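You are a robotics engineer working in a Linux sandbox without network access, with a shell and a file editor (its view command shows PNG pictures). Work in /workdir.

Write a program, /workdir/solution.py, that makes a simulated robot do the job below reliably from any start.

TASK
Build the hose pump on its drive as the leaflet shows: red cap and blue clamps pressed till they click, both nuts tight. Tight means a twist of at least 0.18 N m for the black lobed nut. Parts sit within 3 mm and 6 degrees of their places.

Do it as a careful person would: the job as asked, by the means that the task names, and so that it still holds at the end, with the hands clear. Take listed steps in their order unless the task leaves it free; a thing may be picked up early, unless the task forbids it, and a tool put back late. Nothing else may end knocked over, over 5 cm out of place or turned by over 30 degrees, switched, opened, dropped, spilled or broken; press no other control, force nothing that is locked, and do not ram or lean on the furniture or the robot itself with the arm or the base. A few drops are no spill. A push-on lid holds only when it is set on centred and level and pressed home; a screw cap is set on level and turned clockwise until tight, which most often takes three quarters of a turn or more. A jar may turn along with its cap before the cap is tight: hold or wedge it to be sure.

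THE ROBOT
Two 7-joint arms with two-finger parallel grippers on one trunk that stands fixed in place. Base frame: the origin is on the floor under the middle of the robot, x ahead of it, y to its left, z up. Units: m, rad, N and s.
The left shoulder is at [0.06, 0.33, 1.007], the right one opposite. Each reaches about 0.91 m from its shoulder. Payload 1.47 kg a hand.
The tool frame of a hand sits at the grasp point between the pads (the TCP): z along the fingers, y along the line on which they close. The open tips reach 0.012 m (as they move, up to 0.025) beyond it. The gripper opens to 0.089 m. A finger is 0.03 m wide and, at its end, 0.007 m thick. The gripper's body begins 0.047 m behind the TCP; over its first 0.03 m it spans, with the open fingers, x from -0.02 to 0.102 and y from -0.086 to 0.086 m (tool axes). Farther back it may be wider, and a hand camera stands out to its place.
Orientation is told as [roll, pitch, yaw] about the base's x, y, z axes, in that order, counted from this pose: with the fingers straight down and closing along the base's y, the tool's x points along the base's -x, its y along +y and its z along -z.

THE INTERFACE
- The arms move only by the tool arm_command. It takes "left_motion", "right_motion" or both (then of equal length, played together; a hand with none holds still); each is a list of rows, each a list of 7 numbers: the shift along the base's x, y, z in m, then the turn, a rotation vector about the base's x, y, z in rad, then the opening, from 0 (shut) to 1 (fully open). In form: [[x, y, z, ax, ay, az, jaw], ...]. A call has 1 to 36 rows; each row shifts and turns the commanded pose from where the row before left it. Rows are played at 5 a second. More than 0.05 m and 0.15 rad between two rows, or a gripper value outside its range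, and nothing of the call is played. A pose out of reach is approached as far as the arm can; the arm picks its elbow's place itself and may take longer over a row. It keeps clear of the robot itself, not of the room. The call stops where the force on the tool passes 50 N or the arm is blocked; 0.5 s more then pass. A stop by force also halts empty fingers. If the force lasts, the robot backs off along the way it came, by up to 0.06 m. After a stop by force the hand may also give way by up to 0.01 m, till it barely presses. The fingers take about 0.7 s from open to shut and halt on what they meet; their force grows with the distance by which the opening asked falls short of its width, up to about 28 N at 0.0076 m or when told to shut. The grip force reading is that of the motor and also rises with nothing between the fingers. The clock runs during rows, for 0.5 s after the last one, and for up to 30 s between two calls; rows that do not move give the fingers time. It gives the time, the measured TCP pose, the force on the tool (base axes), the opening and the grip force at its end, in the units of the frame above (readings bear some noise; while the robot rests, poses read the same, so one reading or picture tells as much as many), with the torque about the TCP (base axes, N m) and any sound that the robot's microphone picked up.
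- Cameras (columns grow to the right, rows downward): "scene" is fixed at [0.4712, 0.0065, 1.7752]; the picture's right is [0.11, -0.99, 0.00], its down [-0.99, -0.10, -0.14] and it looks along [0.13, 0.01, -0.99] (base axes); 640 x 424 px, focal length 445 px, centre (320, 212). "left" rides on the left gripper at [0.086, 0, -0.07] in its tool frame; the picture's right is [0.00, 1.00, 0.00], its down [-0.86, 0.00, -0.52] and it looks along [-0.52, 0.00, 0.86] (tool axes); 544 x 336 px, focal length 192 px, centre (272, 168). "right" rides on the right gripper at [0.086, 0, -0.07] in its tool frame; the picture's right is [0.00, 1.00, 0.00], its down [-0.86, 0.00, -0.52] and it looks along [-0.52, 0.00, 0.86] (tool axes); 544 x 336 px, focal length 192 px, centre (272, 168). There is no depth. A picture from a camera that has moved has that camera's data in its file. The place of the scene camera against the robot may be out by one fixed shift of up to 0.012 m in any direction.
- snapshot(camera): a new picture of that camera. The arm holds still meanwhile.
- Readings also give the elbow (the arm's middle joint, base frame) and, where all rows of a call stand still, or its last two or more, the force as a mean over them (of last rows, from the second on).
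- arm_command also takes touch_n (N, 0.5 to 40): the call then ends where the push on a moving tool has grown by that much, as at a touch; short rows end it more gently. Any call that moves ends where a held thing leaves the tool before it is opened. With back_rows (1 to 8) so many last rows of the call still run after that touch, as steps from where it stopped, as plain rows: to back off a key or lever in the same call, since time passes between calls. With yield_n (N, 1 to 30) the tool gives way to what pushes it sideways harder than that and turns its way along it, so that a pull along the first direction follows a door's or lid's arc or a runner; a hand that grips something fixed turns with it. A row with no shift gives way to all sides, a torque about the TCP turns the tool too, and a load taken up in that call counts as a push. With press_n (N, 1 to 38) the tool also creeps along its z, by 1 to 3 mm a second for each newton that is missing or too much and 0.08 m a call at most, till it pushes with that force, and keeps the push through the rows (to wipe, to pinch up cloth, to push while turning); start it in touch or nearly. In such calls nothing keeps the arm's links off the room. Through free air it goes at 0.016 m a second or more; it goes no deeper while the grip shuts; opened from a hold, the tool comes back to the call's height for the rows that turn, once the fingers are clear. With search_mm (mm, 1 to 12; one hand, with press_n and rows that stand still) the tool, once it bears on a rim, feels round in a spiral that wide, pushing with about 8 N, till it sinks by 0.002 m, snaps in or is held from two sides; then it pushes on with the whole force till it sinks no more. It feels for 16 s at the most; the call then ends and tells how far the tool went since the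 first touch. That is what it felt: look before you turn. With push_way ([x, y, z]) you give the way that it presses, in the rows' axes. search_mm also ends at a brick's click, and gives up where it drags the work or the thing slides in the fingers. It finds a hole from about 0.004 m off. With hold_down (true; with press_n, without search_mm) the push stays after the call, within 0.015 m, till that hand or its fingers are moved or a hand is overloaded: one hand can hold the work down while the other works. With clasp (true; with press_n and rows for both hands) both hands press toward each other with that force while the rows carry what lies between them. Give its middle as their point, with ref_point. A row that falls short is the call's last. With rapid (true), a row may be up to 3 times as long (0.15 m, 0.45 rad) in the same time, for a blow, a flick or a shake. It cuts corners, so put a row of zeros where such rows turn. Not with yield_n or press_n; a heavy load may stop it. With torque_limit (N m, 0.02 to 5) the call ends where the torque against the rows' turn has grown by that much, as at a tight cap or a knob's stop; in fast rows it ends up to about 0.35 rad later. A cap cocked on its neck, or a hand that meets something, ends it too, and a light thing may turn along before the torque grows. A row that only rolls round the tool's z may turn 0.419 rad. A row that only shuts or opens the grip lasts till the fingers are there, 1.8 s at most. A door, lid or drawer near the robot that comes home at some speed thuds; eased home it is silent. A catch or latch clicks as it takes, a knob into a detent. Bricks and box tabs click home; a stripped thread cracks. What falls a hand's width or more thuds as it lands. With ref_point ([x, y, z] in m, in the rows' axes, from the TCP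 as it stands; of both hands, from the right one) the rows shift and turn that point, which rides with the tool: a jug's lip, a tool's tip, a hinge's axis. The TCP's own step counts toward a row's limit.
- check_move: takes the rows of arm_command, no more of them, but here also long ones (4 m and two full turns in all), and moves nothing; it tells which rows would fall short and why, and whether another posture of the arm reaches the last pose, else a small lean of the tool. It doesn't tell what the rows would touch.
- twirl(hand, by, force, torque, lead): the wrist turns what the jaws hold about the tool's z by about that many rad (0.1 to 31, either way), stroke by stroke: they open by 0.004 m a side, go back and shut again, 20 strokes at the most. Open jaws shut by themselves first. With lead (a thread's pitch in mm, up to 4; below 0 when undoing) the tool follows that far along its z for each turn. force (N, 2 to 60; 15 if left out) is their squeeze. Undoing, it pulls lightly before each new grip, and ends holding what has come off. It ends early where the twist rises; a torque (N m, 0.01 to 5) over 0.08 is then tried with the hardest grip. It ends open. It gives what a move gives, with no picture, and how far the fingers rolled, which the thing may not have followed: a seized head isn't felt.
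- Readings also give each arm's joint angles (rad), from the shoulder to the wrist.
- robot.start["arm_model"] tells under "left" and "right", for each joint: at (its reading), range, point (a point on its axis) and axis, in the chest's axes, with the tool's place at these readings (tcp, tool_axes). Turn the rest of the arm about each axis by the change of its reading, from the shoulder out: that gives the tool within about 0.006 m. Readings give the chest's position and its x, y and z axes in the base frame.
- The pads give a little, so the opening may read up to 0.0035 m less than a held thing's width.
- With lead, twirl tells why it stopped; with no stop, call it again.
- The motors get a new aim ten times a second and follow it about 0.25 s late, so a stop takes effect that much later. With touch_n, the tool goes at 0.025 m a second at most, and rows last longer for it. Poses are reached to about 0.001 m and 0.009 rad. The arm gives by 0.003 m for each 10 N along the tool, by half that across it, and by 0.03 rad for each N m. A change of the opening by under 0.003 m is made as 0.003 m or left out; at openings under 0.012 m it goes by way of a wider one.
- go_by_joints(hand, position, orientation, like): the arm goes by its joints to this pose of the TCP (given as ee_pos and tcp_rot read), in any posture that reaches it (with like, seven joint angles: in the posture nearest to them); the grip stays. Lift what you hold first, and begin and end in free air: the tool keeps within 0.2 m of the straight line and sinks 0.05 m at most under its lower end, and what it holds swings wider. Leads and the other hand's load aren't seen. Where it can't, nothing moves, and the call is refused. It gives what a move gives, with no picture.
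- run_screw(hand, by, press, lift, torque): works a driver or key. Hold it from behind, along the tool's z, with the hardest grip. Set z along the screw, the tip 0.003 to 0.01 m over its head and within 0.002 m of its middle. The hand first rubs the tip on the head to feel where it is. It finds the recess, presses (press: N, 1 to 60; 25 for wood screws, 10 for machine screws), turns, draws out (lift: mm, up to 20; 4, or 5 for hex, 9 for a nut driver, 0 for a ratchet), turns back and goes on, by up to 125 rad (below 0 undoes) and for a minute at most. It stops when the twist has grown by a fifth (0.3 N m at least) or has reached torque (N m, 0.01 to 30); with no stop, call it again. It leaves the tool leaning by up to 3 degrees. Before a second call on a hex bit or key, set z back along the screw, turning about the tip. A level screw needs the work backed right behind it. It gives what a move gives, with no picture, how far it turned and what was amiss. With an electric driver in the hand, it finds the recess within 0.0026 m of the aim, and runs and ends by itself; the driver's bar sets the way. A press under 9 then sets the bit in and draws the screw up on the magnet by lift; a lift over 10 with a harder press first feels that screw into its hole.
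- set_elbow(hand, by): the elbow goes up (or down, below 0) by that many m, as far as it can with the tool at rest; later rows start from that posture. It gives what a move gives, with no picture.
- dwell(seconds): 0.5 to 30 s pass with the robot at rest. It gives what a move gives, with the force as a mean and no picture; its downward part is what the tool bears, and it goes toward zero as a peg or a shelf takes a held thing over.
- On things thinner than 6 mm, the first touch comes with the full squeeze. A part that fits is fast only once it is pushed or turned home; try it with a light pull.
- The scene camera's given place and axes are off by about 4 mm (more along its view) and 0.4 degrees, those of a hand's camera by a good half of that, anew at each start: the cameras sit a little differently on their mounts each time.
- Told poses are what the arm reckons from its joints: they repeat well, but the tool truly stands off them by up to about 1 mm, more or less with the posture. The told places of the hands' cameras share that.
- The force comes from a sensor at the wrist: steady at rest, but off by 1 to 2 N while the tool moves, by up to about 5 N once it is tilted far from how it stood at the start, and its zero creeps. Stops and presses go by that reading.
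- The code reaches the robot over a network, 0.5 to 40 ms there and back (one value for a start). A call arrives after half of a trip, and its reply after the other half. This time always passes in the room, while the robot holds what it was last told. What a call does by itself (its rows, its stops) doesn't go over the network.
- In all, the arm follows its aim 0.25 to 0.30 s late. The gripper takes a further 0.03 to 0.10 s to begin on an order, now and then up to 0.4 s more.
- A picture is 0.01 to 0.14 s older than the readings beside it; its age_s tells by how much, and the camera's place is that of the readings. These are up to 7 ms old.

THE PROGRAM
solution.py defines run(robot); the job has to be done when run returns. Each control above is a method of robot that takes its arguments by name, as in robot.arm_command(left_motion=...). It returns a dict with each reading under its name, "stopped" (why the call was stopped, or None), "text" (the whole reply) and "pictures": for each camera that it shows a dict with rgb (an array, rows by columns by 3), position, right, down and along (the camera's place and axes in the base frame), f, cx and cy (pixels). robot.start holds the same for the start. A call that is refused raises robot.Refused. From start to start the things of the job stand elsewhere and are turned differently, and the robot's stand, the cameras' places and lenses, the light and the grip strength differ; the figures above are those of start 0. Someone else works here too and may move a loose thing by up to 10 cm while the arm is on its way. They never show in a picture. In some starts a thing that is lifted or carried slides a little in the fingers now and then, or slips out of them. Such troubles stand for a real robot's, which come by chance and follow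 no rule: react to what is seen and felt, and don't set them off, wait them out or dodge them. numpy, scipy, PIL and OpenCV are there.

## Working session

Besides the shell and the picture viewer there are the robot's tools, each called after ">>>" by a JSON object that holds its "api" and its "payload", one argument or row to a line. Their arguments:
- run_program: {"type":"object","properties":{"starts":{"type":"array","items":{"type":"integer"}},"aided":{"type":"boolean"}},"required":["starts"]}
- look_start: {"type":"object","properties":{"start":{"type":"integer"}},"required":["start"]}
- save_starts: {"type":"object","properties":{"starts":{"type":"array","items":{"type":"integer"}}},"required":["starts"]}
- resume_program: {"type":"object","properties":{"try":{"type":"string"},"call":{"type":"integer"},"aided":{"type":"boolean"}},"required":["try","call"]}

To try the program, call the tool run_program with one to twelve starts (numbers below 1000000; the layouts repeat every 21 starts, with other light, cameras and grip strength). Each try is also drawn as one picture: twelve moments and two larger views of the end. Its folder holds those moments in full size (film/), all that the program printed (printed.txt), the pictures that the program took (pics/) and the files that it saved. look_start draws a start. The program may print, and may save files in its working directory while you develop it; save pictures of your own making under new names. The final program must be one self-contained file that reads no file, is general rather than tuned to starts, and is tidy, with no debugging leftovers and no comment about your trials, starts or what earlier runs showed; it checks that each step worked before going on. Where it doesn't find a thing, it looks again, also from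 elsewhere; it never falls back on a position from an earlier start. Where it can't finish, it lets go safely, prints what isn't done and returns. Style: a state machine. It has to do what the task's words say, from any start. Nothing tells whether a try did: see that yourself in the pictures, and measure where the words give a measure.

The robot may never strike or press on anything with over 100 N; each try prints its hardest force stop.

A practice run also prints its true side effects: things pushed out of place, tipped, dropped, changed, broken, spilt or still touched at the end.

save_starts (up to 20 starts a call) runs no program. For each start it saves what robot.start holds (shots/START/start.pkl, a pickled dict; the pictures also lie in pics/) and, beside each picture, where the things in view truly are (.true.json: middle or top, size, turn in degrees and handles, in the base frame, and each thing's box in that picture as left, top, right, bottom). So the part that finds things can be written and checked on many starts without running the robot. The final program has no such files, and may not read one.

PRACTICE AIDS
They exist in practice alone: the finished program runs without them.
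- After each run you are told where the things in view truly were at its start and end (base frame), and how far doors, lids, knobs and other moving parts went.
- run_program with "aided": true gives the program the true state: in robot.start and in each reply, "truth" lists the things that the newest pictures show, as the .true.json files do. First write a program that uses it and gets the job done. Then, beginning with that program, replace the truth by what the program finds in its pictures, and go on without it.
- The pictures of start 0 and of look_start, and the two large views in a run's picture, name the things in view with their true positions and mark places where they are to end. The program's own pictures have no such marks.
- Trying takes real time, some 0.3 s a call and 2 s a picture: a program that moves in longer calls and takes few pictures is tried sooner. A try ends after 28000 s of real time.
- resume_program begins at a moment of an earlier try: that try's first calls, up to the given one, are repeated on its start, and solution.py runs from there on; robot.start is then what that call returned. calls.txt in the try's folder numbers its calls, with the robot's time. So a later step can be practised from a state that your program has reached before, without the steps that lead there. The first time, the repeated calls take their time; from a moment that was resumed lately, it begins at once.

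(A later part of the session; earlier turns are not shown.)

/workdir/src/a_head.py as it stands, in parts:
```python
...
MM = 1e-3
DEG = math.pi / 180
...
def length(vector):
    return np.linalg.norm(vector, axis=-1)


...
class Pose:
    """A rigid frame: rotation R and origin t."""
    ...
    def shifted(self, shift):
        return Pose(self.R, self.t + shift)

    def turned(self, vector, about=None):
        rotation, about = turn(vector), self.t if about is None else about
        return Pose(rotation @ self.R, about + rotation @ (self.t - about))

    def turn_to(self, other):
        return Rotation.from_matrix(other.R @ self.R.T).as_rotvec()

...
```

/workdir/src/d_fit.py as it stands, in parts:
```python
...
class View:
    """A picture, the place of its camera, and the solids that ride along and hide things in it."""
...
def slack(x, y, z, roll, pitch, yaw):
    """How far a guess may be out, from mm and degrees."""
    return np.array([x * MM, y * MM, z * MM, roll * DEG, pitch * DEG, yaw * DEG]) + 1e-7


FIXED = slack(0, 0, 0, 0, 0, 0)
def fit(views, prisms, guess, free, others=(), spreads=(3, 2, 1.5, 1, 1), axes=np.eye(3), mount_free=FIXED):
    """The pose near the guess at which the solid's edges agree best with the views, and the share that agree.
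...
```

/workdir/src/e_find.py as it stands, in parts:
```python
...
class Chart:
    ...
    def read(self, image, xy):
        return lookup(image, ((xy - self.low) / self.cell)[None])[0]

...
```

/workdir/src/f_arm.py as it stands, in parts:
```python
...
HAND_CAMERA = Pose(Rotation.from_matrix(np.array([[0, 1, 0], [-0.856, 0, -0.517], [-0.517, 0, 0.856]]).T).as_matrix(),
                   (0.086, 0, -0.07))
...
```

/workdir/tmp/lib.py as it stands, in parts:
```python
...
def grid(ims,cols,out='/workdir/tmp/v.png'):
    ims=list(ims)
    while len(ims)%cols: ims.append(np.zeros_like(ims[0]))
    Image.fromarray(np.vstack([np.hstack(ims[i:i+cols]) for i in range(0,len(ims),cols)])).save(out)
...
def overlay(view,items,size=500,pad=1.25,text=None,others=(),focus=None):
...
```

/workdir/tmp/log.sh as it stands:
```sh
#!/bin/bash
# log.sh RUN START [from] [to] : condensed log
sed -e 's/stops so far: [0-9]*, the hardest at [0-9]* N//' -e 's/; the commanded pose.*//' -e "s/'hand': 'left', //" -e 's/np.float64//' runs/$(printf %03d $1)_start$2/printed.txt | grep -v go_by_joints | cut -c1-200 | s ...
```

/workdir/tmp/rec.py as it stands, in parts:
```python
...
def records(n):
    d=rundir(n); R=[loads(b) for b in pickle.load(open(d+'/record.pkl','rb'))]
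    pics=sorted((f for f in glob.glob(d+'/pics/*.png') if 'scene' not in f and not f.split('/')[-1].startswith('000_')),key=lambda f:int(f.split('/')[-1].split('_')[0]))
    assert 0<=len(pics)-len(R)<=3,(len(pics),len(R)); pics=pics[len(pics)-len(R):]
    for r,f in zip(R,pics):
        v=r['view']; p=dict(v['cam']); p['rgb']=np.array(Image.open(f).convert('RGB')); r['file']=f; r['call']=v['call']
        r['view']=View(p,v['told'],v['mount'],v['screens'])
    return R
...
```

View /workdir/start0/pics/000_scene.png

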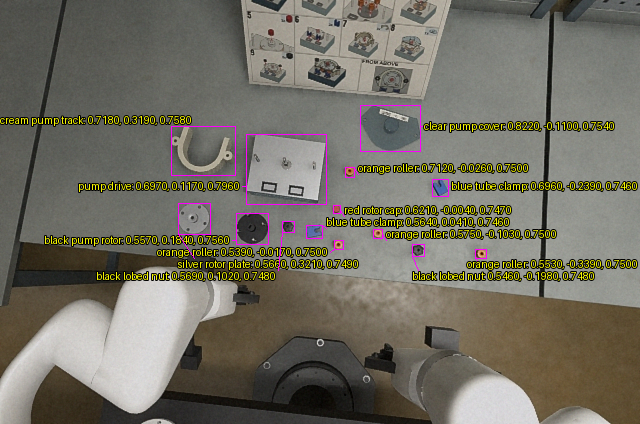

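```bash
cd /workdir; tmp/log.sh 20 2 | grep -v '^#.*\(grasp\|leave\|align\|insert\)' | grep -v 'hold \|touch_n.: 6' | cut -c1-190 | sed -n '78,$p' | head -80; echo ------; tmp/log.sh 20 0 | grep -A12 tighten | cut -c1-260 | head -40
```

```text
      off seat [[0.83 0.38 1.67] [-0.13  0.22  0.04]]
#81 call 265 t=490 press 
   [269] 496s l 10 {'touch_n': 3} p=[701.8 206.3 856.8] F=[ 0.1  0.  -0.1] Tz=0.01 w=0.0 TOUCH 10
   [270] 500s l 15 {'press_n': 22, 'yield_n': 4} p=[701.6 206.7 855.5] F=[-4.   1.1 22.1] Tz=0.03 w=0.0 heard: snap
#84 call 271 t=502 approach clamp (498.5 -132.3 740.0 y134.7) left tilt 0 twist 1 -> (490.0 -120.0 739.8 y120.0)
      refine (499.2 -131.6 740.6 y134.5) 0.70 TRUE[ 1.  -0.2 -0.6] tilt 90
#86 call 279 t=515 set_down 
   [283] 524s l 20 {'touch_n': 3} p=[ 490.6 -119.9  766.9] F=[ 0.3 -0.4  0.1] Tz=0.01 w=32.8 TOUCH 18
#88 call 285 t=527 approach clamp (490.9 -119.5 739.8 y120.0) left tilt 60 twist 78 -> (493.0 -114.8 756.3 y-30.0)
      refine (490.3 -119.7 739.8 y119.4) 0.73 TRUE[ 0.9 -0.4  0.2] tilt 90
#90 call 294 t=546 set_down 
   [299] 562s l 20 {'touch_n': 3} p=[ 480.  -138.6  775.4] F=[-0.8 -0.1  0.1] Tz=-0.01 w=24.0 TOUCH 20
#92 call 301 t=565 approach clamp (493.8 -114.7 756.3 y-30.0) left tilt 0 twist 16 -> seat
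      refine (493.9 -114.8 756.9 y-30.9) 0.67 TRUE[ 0.2 -0.1  0.1] tilt 0
   [319] 591s l 16 {'touch_n': 5} p=[699.2 147.  844.4] F=[ 0.   0.2 -0.5] Tz=0.02 w=12.0 TOUCH 11
      off seat [[0.56 0.51 6.35] [-0.1  -0.12 -0.28]]
   [320] 598s l 5 {'press_n': 12, 'search_mm': 3} p=[698.1 147.2 839.7] F=[-0.5  0.5  1.3] Tz=0.02 w=12.0 the left tool went since the first touch: [-0.0016, 0.0003, 0.0003] | stopped in row
      off seat [[-0.54  0.71  1.65] [-0.67 -2.34  0.42]]
#96 call 321 t=599 press 
   [325] 606s l 10 {'touch_n': 3} p=[699.8 146.3 856.8] F=[ 0.1 -0.5  0.4] Tz=0.02 w=0.0 TOUCH 10
   [326] 609s l 15 {'press_n': 22, 'yield_n': 4} p=[701.9 146.4 855.5] F=[-3.2  1.8 22.2] Tz=0.03 w=0.0 heard: snap
#99 call 327 t=611 approach track (695.9 370.4 740.0 y-179.1) left tilt 0 twist 84 -> seat
      refine (694.5 370.4 740.5 y-179.1) 0.78 TRUE[ 0.6 -0.4 -0.2] tilt 0
   [345] 645s l 30 {'touch_n': 5} p=[675.8 226.8 843.2] F=[-0.1 -0.4 -0.4] Tz=0.03 w=12.0 TOUCH 30
      off seat [[0.31 0.45 0.93] [-0.1   0.13  0.28]]
      seated [[0.29 0.25 1.07] [-0.1   0.03  0.32]] 0.70 height 0.9 TRUE[-0.4  0.9  0.5] tilt 0
#105 call 348 t=648 approach cover (861.1 -135.5 740.0 y-49.6) right tilt 38 twist -3 -> (520.0 352.4 740.0 y-0.0)
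      refine (862.4 -133.7 740.0 y-49.4) 0.59 TRUE[10.4  6.8  0. ] tilt 0
#107 call 359 t=673 set_down 
   [364] 688s r 20 {'touch_n': 3} p=[517.5 345.9 776.7] F=[0.9 0.5 0.5] Tz=0.05 w=34.8 TOUCH 18
#109 call 366 t=690 approach cover (520.3 351.7 740.0 y-0.0) left tilt 0 twist -3 -> seat
      refine (520.9 349.4 740.9 y-0.4) 0.69 TRUE[0.2 0.2 0.1] tilt 0
   [387] 728s l 18 {'touch_n': 5} p=[645.  178.5 868.9] F=[-0.5 -0.4 -0.3] Tz=0.00 w=34.8 TOUCH 17
      off seat [[ 0.08 -0.15  1.88] [ 0.16 -0.36  0.01]]
      seated [[ 0.48 -0.12  1.15] [ 0.29 -0.65 -0.33]] 0.62 height 1.9 TRUE[ 0.6  0.9 -0.2] tilt 0
#115 call 390 t=731 approach nut (476.9 -226.4 740.0 y14.8) left tilt 0 twist -7 -> seat
      refine (477.9 -225.8 741.2 y14.3) 0.66 TRUE[ 0.2 -0.3 -1.4] tilt 0
   [408] 758s l 17 {'touch_n': 5} p=[645.3 241.2 876.7] F=[-0.3 -0.2 -0.3] Tz=0.01 w=25.3 TOUCH 9
      off seat [[-0.25 -0.17  7.65] [-0.09 -0.06  0.18]]
#119 call 408 t=758 tighten 
   [409] 820s l twirl {'by': 31, 'force': 15, 'torque': 0.26, 'lead': 1.5} p=[646.1 241.1 874.6] F=[ 0.3 -0.6 -0.7] Tz=0.02 w=38.5 fingers rolled: 19.199 | strokes: 7
   [410] 880s l twirl {'by': (29.237555862145776), 'force': 15, 'torque': 0.26, 'lead': 1.5} p=[645.9 241.1 873.7] F=[-0.1 -0.3 -1. ] Tz=0.03 w=38.5 fingers rolled: 15.533 | strokes: 6
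   [411] 913s l twirl {'by': (25.467644677837974), 'force': 15, 'torque': 0.26, 'lead': 1.5} p=[646.  241.6 873.3] F=[ 0.  -0.5 -1.2] Tz=0.03 w=38.5 fingers rolled: 3.194 | strokes: 4 | stop
      seated [[1.01 0.22 2.76] [ 0.13 -0.15  5.62]] 0.43 height 4.2 TRUE[-0.  -0.1  0.4] tilt 0
   [413] 925s l twirl {'by': (23.79212859592314), 'force': 15, 'torque': 0.23, 'lead': 1.5} p=[645.8 241.  873.3] F=[-0.1 -0.5 -0.8] Tz=0.03 w=38.5 fingers rolled: 0.017 | strokes: 2 | stopp
      seated [[0.9  0.15 2.67] [ 0.11 -0.17  5.15]] 0.42 height 4.2 TRUE[-0.  -0.1  0.4] tilt 0
   [415] 936s l twirl {'by': (23.79212859592314), 'force': 15, 'torque': 0.2, 'lead': 1.5} p=[646.  240.8 873.3] F=[ 0.  -0.6 -1.1] Tz=0.03 w=38.5 fingers rolled: 0.017 | strokes: 2 | stoppe
      seated [[0.55 0.14 2.36] [ 0.06 -0.16  6.52]] 0.46 height 4.2 TRUE[-0.  -0.1  0.4] tilt 0
#122 call 417 t=938 approach nut (600.7 -202.2 740.0 y-1.4) right tilt 0 twist 0 -> (540.4 -149.9 740.0 y15.0)
      refine (600.2 -202.1 738.7 y-0.8) 0.75 TRUE[ 0.2 -1.   1.2] tilt 0
#124 call 427 t=958 set_down 
   [431] 968s r 20 {'touch_n': 3} p=[ 541.5 -150.4  767.7] F=[ 0.5 -0.5  0.4] Tz=0.00 w=25.3 TOUCH 20
#126 call 433 t=970 approach nut (541.8 -150.1 740.0 y15.0) left tilt 0 twist -0 -> seat
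      refine (541.5 -150.7 741.3 y14.8) 0.76 TRUE[ 0.6 -0.3 -1.5] tilt 0
   [453] 1009s l 17 {'touch_n': 5} p=[641.7 115.5 876.3] F=[ 0.2 -0.3 -1.2] Tz=0.01 w=26.0 TOUCH 8
      off seat [[-0.15 -0.2   8.22] [ 0.18  0.13 -0.28]]
#130 call 453 t=1009 tighten 
   [454] 1072s l twirl {'by': 31, 'force': 15, 'torque': 0.26, 'lead': 1.5} p=[642.3 115.3 873.5] F=[ 0.3 -0.3 -1. ] Tz=0.03 w=38.7 fingers rolled: 18.151 | strokes: 7
   [455] 1133s l twirl {'by': (28.6950283116723), 'force': 15, 'torque': 0.26, 'lead': 1.5} p=[641.9 115.1 871.2] F=[ 0.2 -0.1 -1. ] Tz=0.02 w=38.7 fingers rolled: 15.533 | strokes: 6
   [456] 1166s l twirl {'by': (19.060810840663265), 'force': 15, 'torque': 0.26, 'lead': 1.5} p=[641.8 115.3 871.5] F=[ 0.1  0.  -1. ] Tz=0.02 w=39.3 fingers rolled: 4.171 | strokes: 4 | sto
      seated [[-0.2  -0.31  1.85] [  0.17  -0.17 -10.09]] 0.59 height 3.4 TRUE[-0.5 -0.8  0.7] tilt 0
#133 call 458 t=1168 finish 
calls 460 sim 1175.2 real 1543
------
#124 call 447 t=874 tighten 
   [448] 937s l twirl {'by': 31, 'force': 15, 'torque': 0.26, 'lead': 1.5} p=[678.4  65.4 870.4] F=[-0.6  0.4  0. ] Tz=0.05 w=38.9  | fingers rolled: 19.199 | strokes: 7
   [449] 996s l twirl {'by': (25.92065188859943), 'force': 15, 'torque': 0.26, 'lead': 1.5} p=[677.5  65.4 869. ] F=[-0.3  0.3  0.1] Tz=0.05 w=38.9  | fingers rolled: 15.533 | strokes: 6
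   [450] 1029s l twirl {'by': (20.056345601898666), 'force': 15, 'torque': 0.26, 'lead': 1.5} p=[678.5  65.3 868.3] F=[-0.3  0.2  0.2] Tz=0.04 w=39.2  | fingers rolled: 3.299 | strokes: 4 | stopped: t
      seated [[-0.14 -1.2   3.1 ] [-0.14 -0.02 -3.64]] 0.33 height 2.7 TRUE[-0.   1.   2.1] tilt 0
   [452] 1041s l twirl {'by': (17.124192458548052), 'force': 15, 'torque': 0.23, 'lead': 1.5} p=[678.7  65.2 868.3] F=[-0.4  0.1  0.1] Tz=0.04 w=38.2  | fingers rolled: 0.017 | strokes: 2 | stopped: t
      seated [[-0.21 -1.08  2.8 ] [-0.   -0.07 -2.49]] 0.36 height 2.7 TRUE[-0.   1.   2.1] tilt 0
   [454] 1052s l twirl {'by': (17.124192458548052), 'force': 15, 'torque': 0.2, 'lead': 1.5} p=[678.7  65.1 868.3] F=[-0.4  0.1  0.2] Tz=0.04 w=38.2  | fingers rolled: 0.0 | strokes: 2 | stopped: the 
      seated [[-0.25 -1.11  2.84] [-0.03 -0.05 -2.38]] 0.35 height 2.7 TRUE[-0.   1.   2.1] tilt 0
#125 call 455 t=1052 give_up 
#126 call 455 t=1052 recover 
#127 call 456 t=1054 finish 
Not done: nut, nut
```

```bash
cd /workdir; tmp/log.sh 20 1 | grep -v '^#.*\(grasp\|leave\)' | grep -v 'hold \|off seat\|seated' | cut -c1-200 | sed -n 1,70p; cat tmp/t5.py
```

```text
#0 call 0 t=0 survey 
#1 call 3 t=8 measure_drive 
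      mount [[-0.03  1.55  1.38] [0.33 0.07 0.03]]
      drive (658.1 74.4 740.5 y-174.6) 0.73 moved [[-7.02 -5.03  0.45] [ 0.02 -0.01 -0.14]] TRUE[ 0.1 -0.1 -0.7] tilt 0
#2 call 9 t=24 take_stock 
#3 call 9 t=24 search 
#5 call 9 t=24 approach drive (658.1 74.4 740.5 y-174.6) left tilt 0 twist 29 -> (628.1 84.4 740.5 y-174.6)
   [15] 44s l 11 {'touch_n': 6} p=[658.7  74.4 828.8] F=[ 0.1 -0.4 -0.3] Tz=0.01 w=23.9 
#7 call 16 t=45 drag 
#8 call 19 t=52 measure_drive 
      drive (628.2 87.6 740.7 y-175.0) 0.76 moved [[-0.88  3.53 -0.14] [-0.07  0.09 -0.41]] TRUE[-0.1 -0.4 -0.9] tilt 0
#10 call 23 t=57 approach rotor (670.1 262.5 740.0 y-0.7) left tilt 0 twist 6 -> seat
      refine (670.2 261.0 740.3 y-0.5) 0.69 TRUE[-0.1 -0.  -0.9] tilt 0
   [29] 67s l 10 {'touch_n': 6} p=[669.5 261.1 774.5] F=[ 0.3 -0.4  0.1] Tz=0.00 w=34.5 
#12 call 31 t=70 align 
#13 call 40 t=81 insert 
   [41] 88s l 31 {'touch_n': 5} p=[627.7  87.5 834.8] F=[-1.3  0.2  3. ] Tz=0.01 w=17.9 
#16 call 44 t=92 approach roller (669.9 -56.5 740.0 y1.8) right tilt 0 twist -7 -> (610.0 -60.0 740.0 y15.0)
      refine (669.2 -55.3 739.9 y2.2) 0.79 TRUE[-0.2  0.3  0.5] tilt 0
      mount [[-1.09 -1.06 -1.02] [-0.1   0.03  0.03]]
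   [54] 113s r 10 {'touch_n': 6} p=[669.4 -54.9 769.1] F=[-0.2 -0.4  0.2] Tz=0.01 w=36.1 
#18 call 56 t=116 set_down 
   [57] 118s r 15 {} p=[666.1 -54.4 915.5] F=[-0.2 -0.2  0.1] Tz=0.00 w=0.0 stopped in row 6 (right hand): the held thing left the tool
Setback: the part slipped out of the fingers.
#19 call 57 t=118 recover 
#20 call 58 t=119 survey 
#21 call 61 t=127 measure_drive 
#22 call 65 t=139 take_stock 
      observe new roller(642.3 -60.5 740.0 y0.1)0.69 missing []
#23 call 65 t=139 search 
#25 call 65 t=139 approach roller (642.3 -60.5 740.0 y0.1) left tilt 0 twist 4 -> seat
      refine (641.6 -59.2 741.1 y0.2) 0.79 TRUE[ 0.4  0.2 -0.7] tilt 180
   [71] 154s l 10 {'touch_n': 6} p=[641.9 -58.9 770.7] F=[ 0.  -0.1 -0.4] Tz=0.00 w=35.7 
#27 call 73 t=157 align 
#28 call 82 t=167 insert 
   [83] 172s l 22 {'touch_n': 5} p=[648.  109.4 835.7] F=[-0.2 -0.5  0.3] Tz=0.00 w=19.6 TOUCH 22
#31 call 86 t=175 approach roller (777.1 68.6 740.0 y6.1) left tilt 20 twist 26 -> (610.0 -60.0 740.0 y-30.0)
      refine (774.4 68.5 740.9 y6.9) 0.77 TRUE[ 0.6 -0.5 -0.5] tilt 0
   [93] 188s l 10 {'touch_n': 6} p=[771.4  68.  775.5] F=[-0.2 -0.5 -0.1] Tz=0.03 w=35.7 
Setback: the fingers missed the roller.
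#33 call 95 t=191 recover 
#34 call 96 t=193 survey 
#35 call 99 t=204 measure_drive 
#36 call 103 t=215 take_stock 
      observe lost roller(774.4 68.5 740.9 y6.9) new roller(800.4 10.5 740.0 y0.2)0.71 missing []
#37 call 103 t=215 search 
#39 call 103 t=215 approach roller (800.4 10.5 740.0 y0.2) left tilt 30 twist 9 -> (610.0 -60.0 740.0 y15.0)
      refine (797.9 11.1 740.9 y-0.3) 0.76 TRUE[ 1.1 -0.1 -0.5] tilt 0
   [110] 231s l 10 {'touch_n': 6} p=[792.8  11.9 775.4] F=[ 0.  -0.5  0.2] Tz=0.04 w=35.7 
#41 call 112 t=235 set_down 
   [113] 239s l 29 {} p=[605.4 -61.5 922.3] F=[ 0.1 -0.7  0. ] Tz=0.02 w=0.0 heard: thud, thud | stopped in row 20 (left hand): the held thing left the tool
Setback: the part slipped out of the fingers.
#42 call 113 t=239 recover 
#43 call 114 t=240 survey 
#44 call 117 t=250 measure_drive 
#45 call 121 t=261 take_stock 
      observe missing ['roller']
#46 call 121 t=261 search 
      observe missing ['roller']
      observe missing ['roller']
      observe missing ['roller']
      observe missing ['roller']
      observe missing ['roller']
      observe missing ['roller']
      observe missing ['roller']
      observe missing ['roller']
      observe missing ['roller']
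      observe missing ['roller']
      observe missing ['roller']
      observe missing ['roller']
exec(open('/workdir/tmp/lib.py').read())
def bench_of(s):
    st,v,T=shot(s)
    class R: start=st
    B=Bench(Arm(R,'left'),Arm(R,'right'))
    a,b,c,d=pickle.load(open(f'/workdir/shots/{s}/leaf.pkl','rb'))
    B.leaflet=Thing(LEAFLET,Pose(a,b)); B.front=Pose(c,d); B.drive=[t for t in T if t.kind is DRIVE][0]; B.loose=[t for t in T if t.kind is not DRIVE]
    return B
def simulate(B):
    t0=time.time(); out=[]; worst=0
    for step in STEPS:
        o=step.kind.name
        for it in range(24):
            t1=time.time(); p=B.plan_for(step); worst=max(worst,time.time()-t1)
            if p is None:
                o+=':FAIL'; B.built[step]=B.drive.pose.inverse()@B.seat(step); break
            if p.seat is not None:
                B.loose.remove(p.thing); B.built[step]=B.drive.pose.inverse()@p.goal; break
            if p.thing is B.drive:
                sh=p.goal.t-B.drive.pose.t; sh=unit(sh)*min(length(sh)+.012,STROKE)*.7
                o+=f':drag{(sh[:2]*1000).round().astype(int)}t{p.grip.tilt/DEG:.0f}'; B.drive.pose=B.drive.pose.shifted(sh); continue
            o+=f':{"" if p.thing.kind is step.kind else p.thing.kind.name+"-"}{p.grip.arm.name[0].upper()}{p.grip.tilt/DEG:.0f}'; p.thing.pose=p.goal
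        else: o+=':LOOP'
        if ':' in o: out.append(o)
    return f"{round(time.time()-t0)} {round(worst,1)} "+' '.join(out)
if __name__=='__main__':
  for s in map(int,sys.argv[1:]): print(s,simulate(bench_of(s)),flush=True)
```

```bash
cd /workdir; cat tmp/rec.py tmp/lib.py tmp/t9.py; grep -h "twirl" runs/01[0-8]*/printed.txt runs/020*/printed.txt | cut -c1-520 | sed -e "s/'hand': 'left', //" | awk 'NR%3==0' | head -14; grep -n "rolled" tmp/*.py | head
```

```text
exec(open('/workdir/tmp/lib.py').read())
import io
G=globals()
KINDS = {k.name: k for k in (DRIVE, LEAFLET, BENCH) + PARTS}
class Un(pickle.Unpickler):
    def persistent_load(s, p):
        if p[0] == 'prism': return Prism(p[1][0], p[2], p[3], [h[::-1] for h in p[1][1:]])
        return {'kind': lambda: KINDS[p[1]], 'step': lambda: STEPS[p[1]], 'robot': lambda: None, 'class': lambda: G[p[1]]}[p[0]]()
def loads(b): return Un(io.BytesIO(b)).load()
def rundir(n): return glob.glob(f'/workdir/runs/{n:03d}_*' if isinstance(n,int) else '/workdir/runs/%03d_start%d'%n)[0]
def records(n):
    d=rundir(n); R=[loads(b) for b in pickle.load(open(d+'/record.pkl','rb'))]
    pics=sorted((f for f in glob.glob(d+'/pics/*.png') if 'scene' not in f and not f.split('/')[-1].startswith('000_')),key=lambda f:int(f.split('/')[-1].split('_')[0]))
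    assert 0<=len(pics)-len(R)<=3,(len(pics),len(R)); pics=pics[len(pics)-len(R):]
    for r,f in zip(R,pics):
        v=r['view']; p=dict(v['cam']); p['rgb']=np.array(Image.open(f).convert('RGB')); r['file']=f; r['call']=v['call']
        r['view']=View(p,v['told'],v['mount'],v['screens'])
    return R
def checks(n): return pickle.load(open(rundir(n)+'/check.pkl','rb'))
def show(p): return f"({p.t[0]*1000:.1f} {p.t[1]*1000:.1f} {p.t[2]*1000:.1f} y{p.yaw/DEG:.1f})"
def delta(a, b): return f"[{np.round((b.t-a.t)*1000,2)} {np.round(a.turn_to(b)/DEG,2)}]"
import pickle, sys, json, glob, time
from PIL import Image
for _f in sorted(glob.glob('/workdir/src/[a-z]_*.py')): exec(compile(open(_f).read(),_f,'exec'))
np.set_printoptions(precision=4,suppress=True,linewidth=160)
def grid(ims,cols,out='/workdir/tmp/v.png'):
    ims=list(ims)
    while len(ims)%cols: ims.append(np.zeros_like(ims[0]))
    Image.fromarray(np.vstack([np.hstack(ims[i:i+cols]) for i in range(0,len(ims),cols)])).save(out)
def told_of(p): return Pose(Rotation.from_matrix(np.array([p["right"], p["down"], p["along"]], float).T).as_matrix(), p["position"])
def overlay(view,items,size=500,pad=1.25,text=None,others=(),focus=None):
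    uvs=[]
    for shape,pose in items:
        e=Edges(view,shape,pose,[it for it in items if it[1] is not pose]+list(others)); uvs.append(view.project(pose(e.points)))
    a=np.vstack(uvs if focus is None else [uvs[k] for k in focus])
    if len(a)==0: a=np.array([[0,0],[544,336.]])
    c=(a.min(0)+a.max(0))/2; h=(a.max(0)-a.min(0)).max()/2*pad+2; s=size/(2*h)
    M=np.array([[s,0,size/2-s*c[0]],[0,s,size/2-s*c[1]]])
    im=cv2.warpAffine(view.rgb,M,(size,size),flags=cv2.INTER_CUBIC)
    for k,uv in enumerate(uvs):
        for p in uv: cv2.circle(im,tuple(np.round(((p-c)*s+size/2)*16).astype(int)),12,[(0,255,0),(255,0,255),(0,255,255)][k%3],-1,cv2.LINE_AA,4)
    if text: cv2.putText(im,text,(4,14),0,0.5,(255,255,0),1)
    return im
KIND={'pump drive':DRIVE,'cream pump track':TRACK,'black pump rotor':ROTOR,'orange roller':ROLLER,'silver rotor plate':PLATE,'clear pump cover':COVER,'red rotor cap':CAP,'blue tube clamp':CLAMP,'black lobed nut':NUT}
OFF={DRIVE:4,TRACK:-7.3,COVER:-7.5}
def true_things(T):
    out=[]
    for t in T:
        if t['name'] not in KIND: continue
        k=KIND[t['name']]
        out.append(Thing(k,Pose.level(*t['centre'][:2],.74,t['yaw']*DEG+(HALF if k is CLAMP else 0))@Pose(t=(0,OFF.get(k,0)*MM,0))))
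        out[-1].raw=t
    return out
def shot(s,cam='scene'):
    st=pickle.load(open(f'/workdir/shots/{s}/start.pkl','rb')); p=st['pictures'][cam]
    T={}
    for c in ['scene','left','right']:
        for t in json.load(open(f'/workdir/shots/{s}/pics/000_{c}.true.json'))['things']: T[(t['name'],tuple(t['centre']))]=t
    return st,View(p,told_of(p)),true_things(T.values())
import re,sys,glob,numpy as np
np.set_printoptions(precision=2,suppress=True)
num=lambda s:np.array([float(x) for x in re.findall(r'-?\d+\.?\d*',s)])
rows={}
for f in sorted(sum((glob.glob(f'/workdir/runs/{int(a):03d}_*/printed.txt') for a in sys.argv[1:]),[])):
    kind=None;H=[];al=False
    for l in open(f):
        m=re.search(r'approach (\w+)',l)
        if m: kind=m[1];H=[];al=False
        if ' align' in l: al=True;H=[]
        m=re.search(r'hold (\[.*?\]) free \[(\[.*?\]).*?TRUE(\[.*?\])',l)
        if m and al: H.append([num(x) for x in m.groups()])
        m=re.search(r'off seat \[(\[.*?\])',l)
        if m and al and H:
            corr=np.cumsum([h[0] for h in H],0); pre=np.mean([h[2]+(corr[i-1] if i else 0) for i,h in enumerate(H)],0)
            rows.setdefault(kind,[]).append(np.r_[pre,corr[-1],num(m[1])]); al=False
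for k,r in rows.items():
    r=np.array(r); print(k,len(r),'pre-err',r[:,:3].mean(0),r[:,:3].std(0),'corr',r[:,3:6].mean(0),r[:,3:6].std(0),'post sd',(r[:,:3]-r[:,3:6]).std(0))
    for x in r:
        if x[8]>4 and k!='nut': print('    miss',x)
   [512] 1074s l twirl {'by': 31, 'force': 15, 'torque': 0.3, 'lead': 1.0} p=[736.2 203.2 868.2] F=[-0.5 -0.9  0.1] Tz=0.01 w=39.1 fingers rolled: 4.485 | strokes: 4 | stopped: the twist at the wrist rose to the torque asked for
   [539] 1259s l twirl {'by': 31, 'force': 15, 'torque': 0.3, 'lead': 1.0} p=[612.6 176.8 867.8] F=[-0.7 -0.2  0.5] Tz=0.00 w=39.1 fingers rolled: 4.59 | strokes: 4 | stopped: the twist at the wrist rose to the torque asked for
   [545] 1330s l twirl {'by': 3, 'force': 15, 'torque': 0.6, 'lead': 1.5} p=[613.1 177.1 867.2] F=[-0.7 -0.4  0.5] Tz=0.01 w=38.9 fingers rolled: 3.002 | strokes: 3
   [448] 937s l twirl {'by': 31, 'force': 15, 'torque': 0.26, 'lead': 1.5} p=[678.4  65.4 870.4] F=[-0.6  0.4  0. ] Tz=0.05 w=38.9 stops so far: 1, the hardest at 50 N | fingers rolled: 19.199 | strokes: 7
   [452] 1041s l twirl {'by': np.float64(17.124192458548052), 'force': 15, 'torque': 0.23, 'lead': 1.5} p=[678.7  65.2 868.3] F=[-0.4  0.1  0.1] Tz=0.04 w=38.2 stops so far: 1, the hardest at 50 N | fingers rolled: 0.017 | strokes: 2 | stopped: the twist at the wrist rose to the torque asked for
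   [410] 880s l twirl {'by': np.float64(29.237555862145776), 'force': 15, 'torque': 0.26, 'lead': 1.5} p=[645.9 241.1 873.7] F=[-0.1 -0.3 -1. ] Tz=0.03 w=38.5 fingers rolled: 15.533 | strokes: 6
   [415] 936s l twirl {'by': np.float64(23.79212859592314), 'force': 15, 'torque': 0.2, 'lead': 1.5} p=[646.  240.8 873.3] F=[ 0.  -0.6 -1.1] Tz=0.03 w=38.5 fingers rolled: 0.017 | strokes: 2 | stopped: the twist at the wrist rose to the torque asked for
   [456] 1166s l twirl {'by': np.float64(19.060810840663265), 'force': 15, 'torque': 0.26, 'lead': 1.5} p=[641.8 115.3 871.5] F=[ 0.1  0.  -1. ] Tz=0.02 w=39.3 fingers rolled: 4.171 | strokes: 4 | stopped: the twist at the wrist rose to the torque asked for
```

```bash
cd /workdir; cp -r src old/src2; cat > tmp/t10.py <<'EOF'
exec(open('/workdir/tmp/rec.py').read())
np.set_printoptions(precision=2,suppress=True,linewidth=200)
import collections
rng=np.random.default_rng(0)
res=collections.defaultdict(list); ims=[]
for s in (0,1,2,4):
    R=records((20,s)); prev=None
    for i,r in enumerate(R):
        if r['load'] and not (prev and prev['load']):
            kind,held=r['load']; v=r['view']; ov=View(v.picture,HAND_CAMERA,v.mount,[(v.screens[0][0],Pose())])
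            c=held(kind.middle)
            def dev(p): return np.r_[(p(kind.middle)-c)/MM,held.turn_to(p)/DEG]
            a,sa=fit([ov],kind.prisms,held,slack(4,1,5,1,6,3),(),(4,3,2,1.5,1,1))
            b,sb=fit([ov],kind.prisms,held,slack(4,1,5,0,0,0),(),(4,3,2,1.5,1,1))
            errs=[]
            for d,pitch in [((4,0,0),0),((-4,0,0),0),((0,0,-5),0),((0,0,-8),0),((2,0,-3),12),((0,0,0),-12)]:
                g=held.shifted(np.array(d)*MM).turned(Y*pitch*DEG,c)
                p,sp=fit([ov],kind.prisms,g,slack(4,1,6,1,10,3),(),(10,8,6,4,3,2,1.5,1,1))
                errs.append(length(p(kind.hull)-held(kind.hull)).max()/MM)
            p,sp=fit([ov],kind.prisms,held,slack(4,1,6,1,10,3),(),(10,8,6,4,3,2,1.5,1,1))
            res[kind.name+' '+r['state']].append(np.r_[dev(a),sa,dev(b)[:3],sb,length(p(kind.hull)-held(kind.hull)).max()/MM,errs])
            if s==2 and len(ims)<12 and len(res[kind.name+' '+r['state']])<=9 and kind.name+r['state'] not in [n for n,_ in ims]: ims.append((kind.name+r['state'],overlay(ov,[(kind.prisms,held)],330,1.5,kind.name+' '+r['state'])))
        prev=r
for k,x in res.items():
    x=np.array(x); print(k,len(x)); print('   free mean',x[:,:7].mean(0),'sd',x[:,:6].std(0)); print('   norot mean',x[:,7:11].mean(0),'sd',x[:,7:10].std(0),' maxdev',np.round(x[:,11].max(),1),' perturbed med',np.median(x[:,12:],0),'max',x[:,12:].max(0))
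grid([i for _,i in ims],4)
EOF
python tmp/t10.py
```

```text
rotor align 4
   free mean [ 0.08  0.12 -0.39 -0.13 -0.25 -0.09  0.58] sd [0.36 0.17 0.3  0.3  0.19 0.28]
   norot mean [ 0.09  0.14 -0.41  0.57] sd [0.31 0.13 0.3 ]  maxdev 1.4  perturbed med [0.83 0.7  0.77 0.74 0.83 0.69] max [1.43 1.43 1.26 1.24 1.31 1.39]
roller align 19
   free mean [-0.73  0.15  0.32  0.23  0.97 -0.07  0.62] sd [0.41 0.12 0.5  0.48 0.52 0.17]
   norot mean [-1.03  0.19  0.51  0.61] sd [0.44 0.18 0.54]  maxdev 2.3  perturbed med [0.96 1.35 1.24 2.31 1.57 1.17] max [ 2.13  6.21  5.43 12.34 10.68  2.39]
roller set_down 10
   free mean [-0.34  0.1   0.2   0.05  0.22 -0.14  0.56] sd [1.01 0.11 0.96 0.25 0.81 0.33]
   norot mean [-0.38  0.09  0.24  0.56] sd [1.07 0.1  0.96]  maxdev 3.3  perturbed med [1.06 1.38 2.55 4.32 9.08 1.09] max [ 3.07  5.6   6.62 11.37 12.36  3.47]
plate align 4
   free mean [ 0.12  0.2  -0.35 -0.25 -0.05 -1.42  0.63] sd [0.41 0.13 0.31 0.2  0.61 2.14]
   norot mean [ 0.25  0.2  -0.47  0.59] sd [0.34 0.13 0.29]  maxdev 3.8  perturbed med [1.09 1.   1.07 4.78 2.2  1.05] max [5.56 3.6  3.68 6.43 4.85 3.88]
cap align 3
   free mean [-0.94  0.31  0.27  0.44  0.64 -0.1   0.51] sd [0.17 0.09 0.26 0.28 0.77 0.16]
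   norot mean [-1.05  0.32  0.37  0.51] sd [0.34 0.08 0.31]  maxdev 2.4  perturbed med [7.75 2.26 2.07 2.27 2.4  1.68] max [23.7   2.98  2.28  2.33  2.46  8.05]
clamp set_down 8
   free mean [-0.56  0.08  0.74 -0.06 -1.71  0.05  0.67] sd [0.96 0.21 0.92 0.26 2.2  0.51]
   norot mean [-1.96  0.09  2.48  0.64] sd [1.   0.25 1.13]  maxdev 3.6  perturbed med [2.15 2.39 2.81 2.84 5.1  2.1 ] max [ 7.77  4.2   9.98  9.96 12.15  7.4 ]
clamp align 6
   free mean [-0.05 -0.04 -0.07  0.21  0.5   0.82  0.63] sd [1.26 0.15 0.77 0.1  1.14 0.66]
   norot mean [-0.61  0.05  0.36  0.64] sd [0.27 0.1  0.48]  maxdev 4.5  perturbed med [ 1.02  1.37  1.13  9.44 10.64  1.02] max [ 6.24  3.38  4.67 12.05 13.74  3.96]
track set_down 1
   free mean [-0.86  0.42  0.17  0.04  0.48 -0.14  0.44] sd [0. 0. 0. 0. 0. 0.]
   norot mean [-1.01  0.31  0.08  0.42] sd [0. 0. 0.]  maxdev 1.3  perturbed med [ 1.29  1.31  1.28  1.3  13.39  1.32] max [ 1.29  1.31  1.28  1.3  13.39  1.32]
track align 3
   free mean [-0.    0.02  0.58 -0.21 -0.77 -0.15  0.74] sd [0.12 0.09 0.7  0.21 0.85 0.14]
   norot mean [0.2  0.01 0.36 0.66] sd [0.35 0.15 0.65]  maxdev 3.2  perturbed med [ 1.07  1.01  1.02 11.57 12.55  1.07] max [ 3.2   3.2   3.2  13.77 14.53  3.2 ]
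cover set_down 2
   free mean [ 0.65  0.02 -0.14  0.38 -0.36 -0.03  0.66] sd [0.7  0.43 0.09 0.59 0.01 0.17]
   norot mean [ 0.65 -0.15 -0.19  0.64] sd [0.66 0.14 0.15]  maxdev 1.8  perturbed med [1.5  1.5  1.5  1.46 1.5  1.54] max [1.77 1.77 1.77 1.7  1.77 1.83]
cover align 2
   free mean [ 0.12  0.08 -0.33 -0.36  0.19 -0.03  0.62] sd [0.48 0.22 0.38 0.44 0.   0.18]
   norot mean [ 0.12  0.25 -0.31  0.6 ] sd [0.47 0.06 0.39]  maxdev 1.7  perturbed med [1.13 1.13 1.13 1.22 7.13 9.37] max [ 1.63  1.63  1.64  1.81 13.65 18.12]
nut align 3
   free mean [-0.52  0.13  0.62 -0.24  0.79  0.2   0.63] sd [0.73 0.03 0.57 0.28 1.19 0.54]
   norot mean [-0.98  0.08  1.01  0.61] sd [0.45 0.09 0.41]  maxdev 1.8  perturbed med [9.39 1.71 1.45 1.77 1.54 7.64] max [11.78  2.02  1.81  7.99  1.59  8.46]
nut set_down 1
   free mean [ 0.23 -0.24 -0.2  -0.81  1.81 -0.82  0.54] sd [0. 0. 0. 0. 0. 0.]
   norot mean [-0.45 -0.25  0.41  0.53] sd [0. 0. 0.]  maxdev 6.7  perturbed med [10.01  0.83  0.92 10.65  1.28  6.52] max [10.01  0.83  0.92 10.65  1.28  6.52]
plate set_down 1
   free mean [-2.01  0.25  0.73  0.    0.01 -0.66  0.67] sd [0. 0. 0. 0. 0. 0.]
   norot mean [-2.08  0.19  0.8   0.68] sd [0. 0. 0.]  maxdev 2.6  perturbed med [2.56 2.57 2.57 2.53 2.   2.59] max [2.56 2.57 2.57 2.53 2.   2.59]
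```

View /workdir/tmp/v.png

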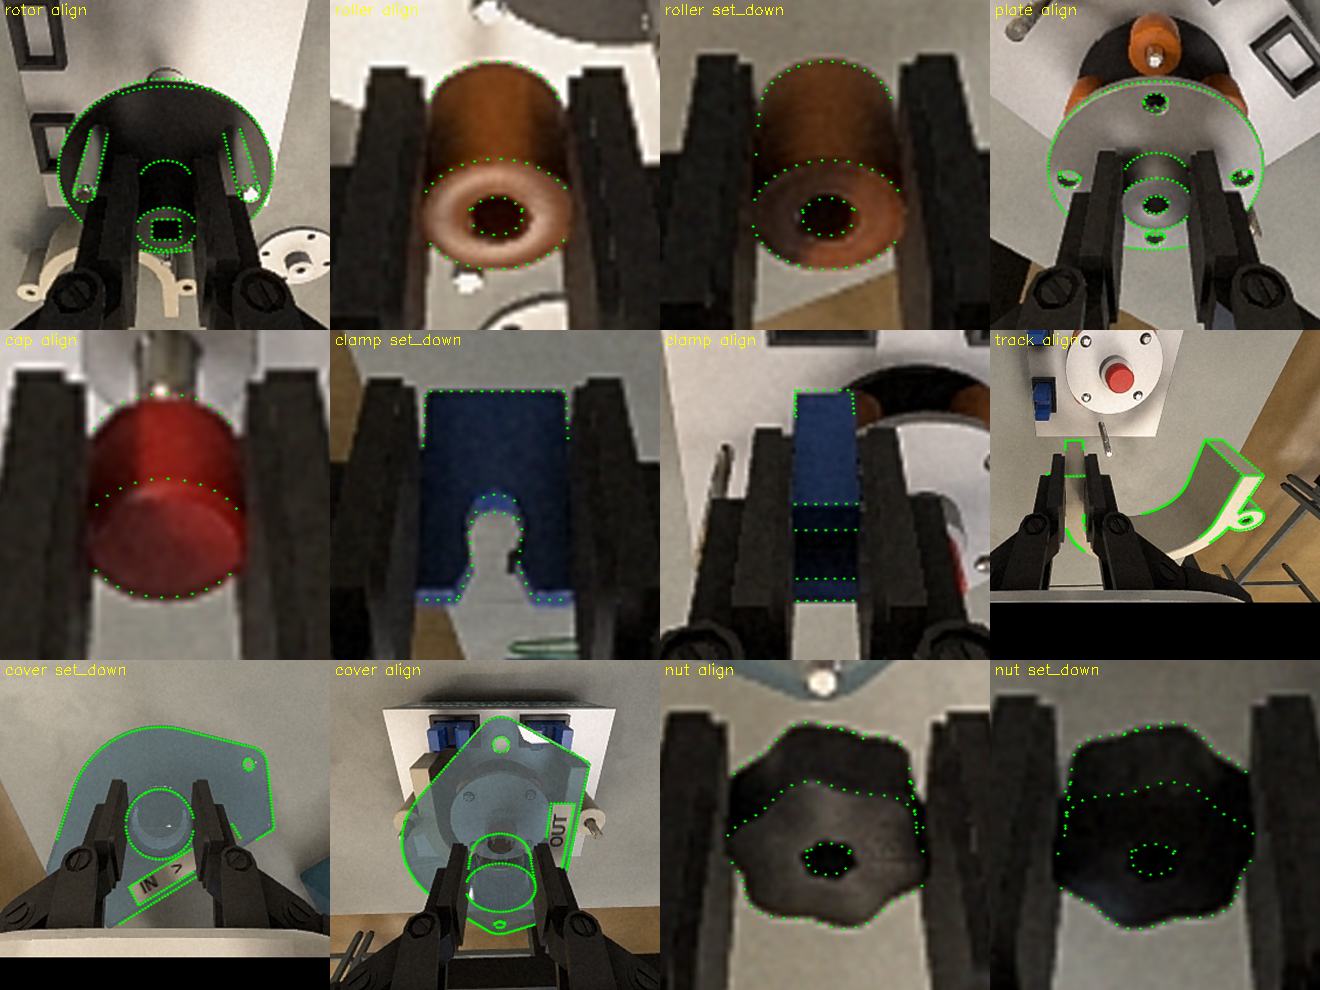

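```bash
cd /workdir; cat > tmp/t10.py <<'EOF'
exec(open('/workdir/tmp/rec.py').read())
np.set_printoptions(precision=2,suppress=True,linewidth=200)
import collections
def check(views,kind,held):
    prisms,c=kind.prisms,held(kind.middle)
    kept=fit(views,prisms,held,slack(1,1,1,.5,1,2) if kind.radius>.03 else FIXED)
    guesses=[held.shifted(np.array([x,0,z])*MM).turned(Y*p*DEG,c) for x,z,p in [(0,0,0),(4,0,0),(-4,0,0),(0,4,0),(0,9,0),(0,0,9),(0,0,-9)]]
    slid=max((fit(views,prisms,g,slack(3,1,3,1,5,3),(),(5,4,3,2,1.5,1,1)) for g in guesses),key=lambda t:t[1])
    return kept,slid
res=collections.defaultdict(list)
t0=time.time();n=0
for s in (0,1,2,4):
    R=records((20,s)); prev=None
    for i,r in enumerate(R):
        if r['load'] and not (prev and prev['load']) and len(res[r['load'][0].name])<9:
            kind,held=r['load']; v=r['view']; ov=View(v.picture,HAND_CAMERA,v.mount,[(v.screens[0][0],Pose())])
            c=held(kind.middle); row=[]
            for d,pitch in [((0,0,0),0),((3,0,0),0),((-3,0,0),0),((0,0,-3),0),((0,0,-7),0),((2,0,-3),12),((0,0,0),-8)]:
                g=held.shifted(np.array(d)*MM).turned(Y*pitch*DEG,c)
                k,sl=check([ov],kind,g); n+=1
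                row.append([sl[1]-k[1],length(sl[0](kind.hull)-k[0](kind.hull)).max()/MM,length(sl[0](kind.hull)-held(kind.hull)).max()/MM])
            res[kind.name].append(row)
        prev=r
print((time.time()-t0)/n)
for k,x in res.items():
    x=np.array(x); print(k,len(x),'unperturbed gain',x[:,0,0],'moved',x[:,0,1].round(1)); print('    gain min',x[:,1:,0].min(0),'med',np.median(x[:,1:,0],0),'err med',np.median(x[:,1:,2],0).round(1),'max',x[:,1:,2].max(0).round(1))
EOF
python tmp/t10.py
```

```text
0.09084135577792213
rotor 4 unperturbed gain [0.   0.   0.   0.01] moved [0.1 0.1 0.1 0.7]
    gain min [-0.02  0.    0.    0.25  0.23  0.1 ] med [0.   0.01 0.02 0.29 0.26 0.13] err med [0.7 0.7 0.8 0.7 0.8 0.7] max [1.5 1.4 1.4 1.4 1.4 1.6]
roller 9 unperturbed gain [0.04 0.03 0.03 0.13 0.05 0.04 0.02 0.02 0.1 ] moved [1.8 0.7 2.4 2.2 3.1 1.7 0.6 1.2 1. ]
    gain min [0.41 0.41 0.38 0.34 0.34 0.12] med [0.5  0.44 0.42 0.37 0.38 0.2 ] err med [1.5 1.9 1.4 1.4 1.4 1.6] max [2.8 3.9 3.7 3.3 3.3 3.1]
plate 5 unperturbed gain [-0.    0.01  0.01 -0.    0.  ] moved [0.3 1.4 0.3 0.6 0.2]
    gain min [ 0.01  0.   -0.    0.42  0.22  0.09] med [0.01 0.   0.   0.42 0.3  0.12] err med [1.3 0.9 1.4 1.4 1.4 0.8] max [3.6 3.7 3.6 3.6 3.8 3.7]
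cap 3 unperturbed gain [0.07 0.1  0.14] moved [2.3 2.7 1.3]
    gain min [0.34 0.27 0.26 0.36 0.22 0.11] med [0.47 0.33 0.33 0.5  0.23 0.2 ] err med [2.  2.1 2.1 2.  2.2 2. ] max [2.3 2.8 2.7 2.2 2.3 2.4]
clamp 9 unperturbed gain [0.11 0.05 0.14 0.12 0.05 0.05 0.07 0.03 0.06] moved [5.  1.7 1.6 1.9 3.2 1.5 1.2 0.7 1.4]
    gain min [0.3  0.28 0.25 0.3  0.21 0.07] med [0.42 0.38 0.39 0.51 0.34 0.19] err med [1.3 2.2 1.5 1.9 4.7 1.9] max [ 2.   9.9  1.9  3.3 10.6 10.7]
track 4 unperturbed gain [ 0. -0.  0. -0.] moved [0.4 0.  0.  0.1]
    gain min [-0.   -0.01  0.01  0.32  0.31 -0.  ] med [0.   0.   0.01 0.49 0.56 0.08] err med [1.2 1.2 1.2 1.2 1.2 1.2] max [3.2 3.2 3.2 3.2 3.2 3.2]
cover 4 unperturbed gain [0. 0. 0. 0.] moved [0.1 0.1 0.3 0.1]
    gain min [ 0.   -0.   -0.    0.31  0.11  0.07] med [0.02 0.01 0.   0.34 0.26 0.11] err med [1.4 1.4 1.4 1.4 1.4 1.4] max [2.  1.7 1.7 1.7 1.7 2. ]
nut 4 unperturbed gain [0.01 0.04 0.05 0.04] moved [1.8 1.5 1.3 1.4]
    gain min [0.38 0.44 0.4  0.39 0.4  0.15] med [0.45 0.48 0.47 0.48 0.41 0.23] err med [1.4 2.2 1.6 1.8 1.7 2.1] max [1.6 2.8 1.8 2.  2.  2.9]
```

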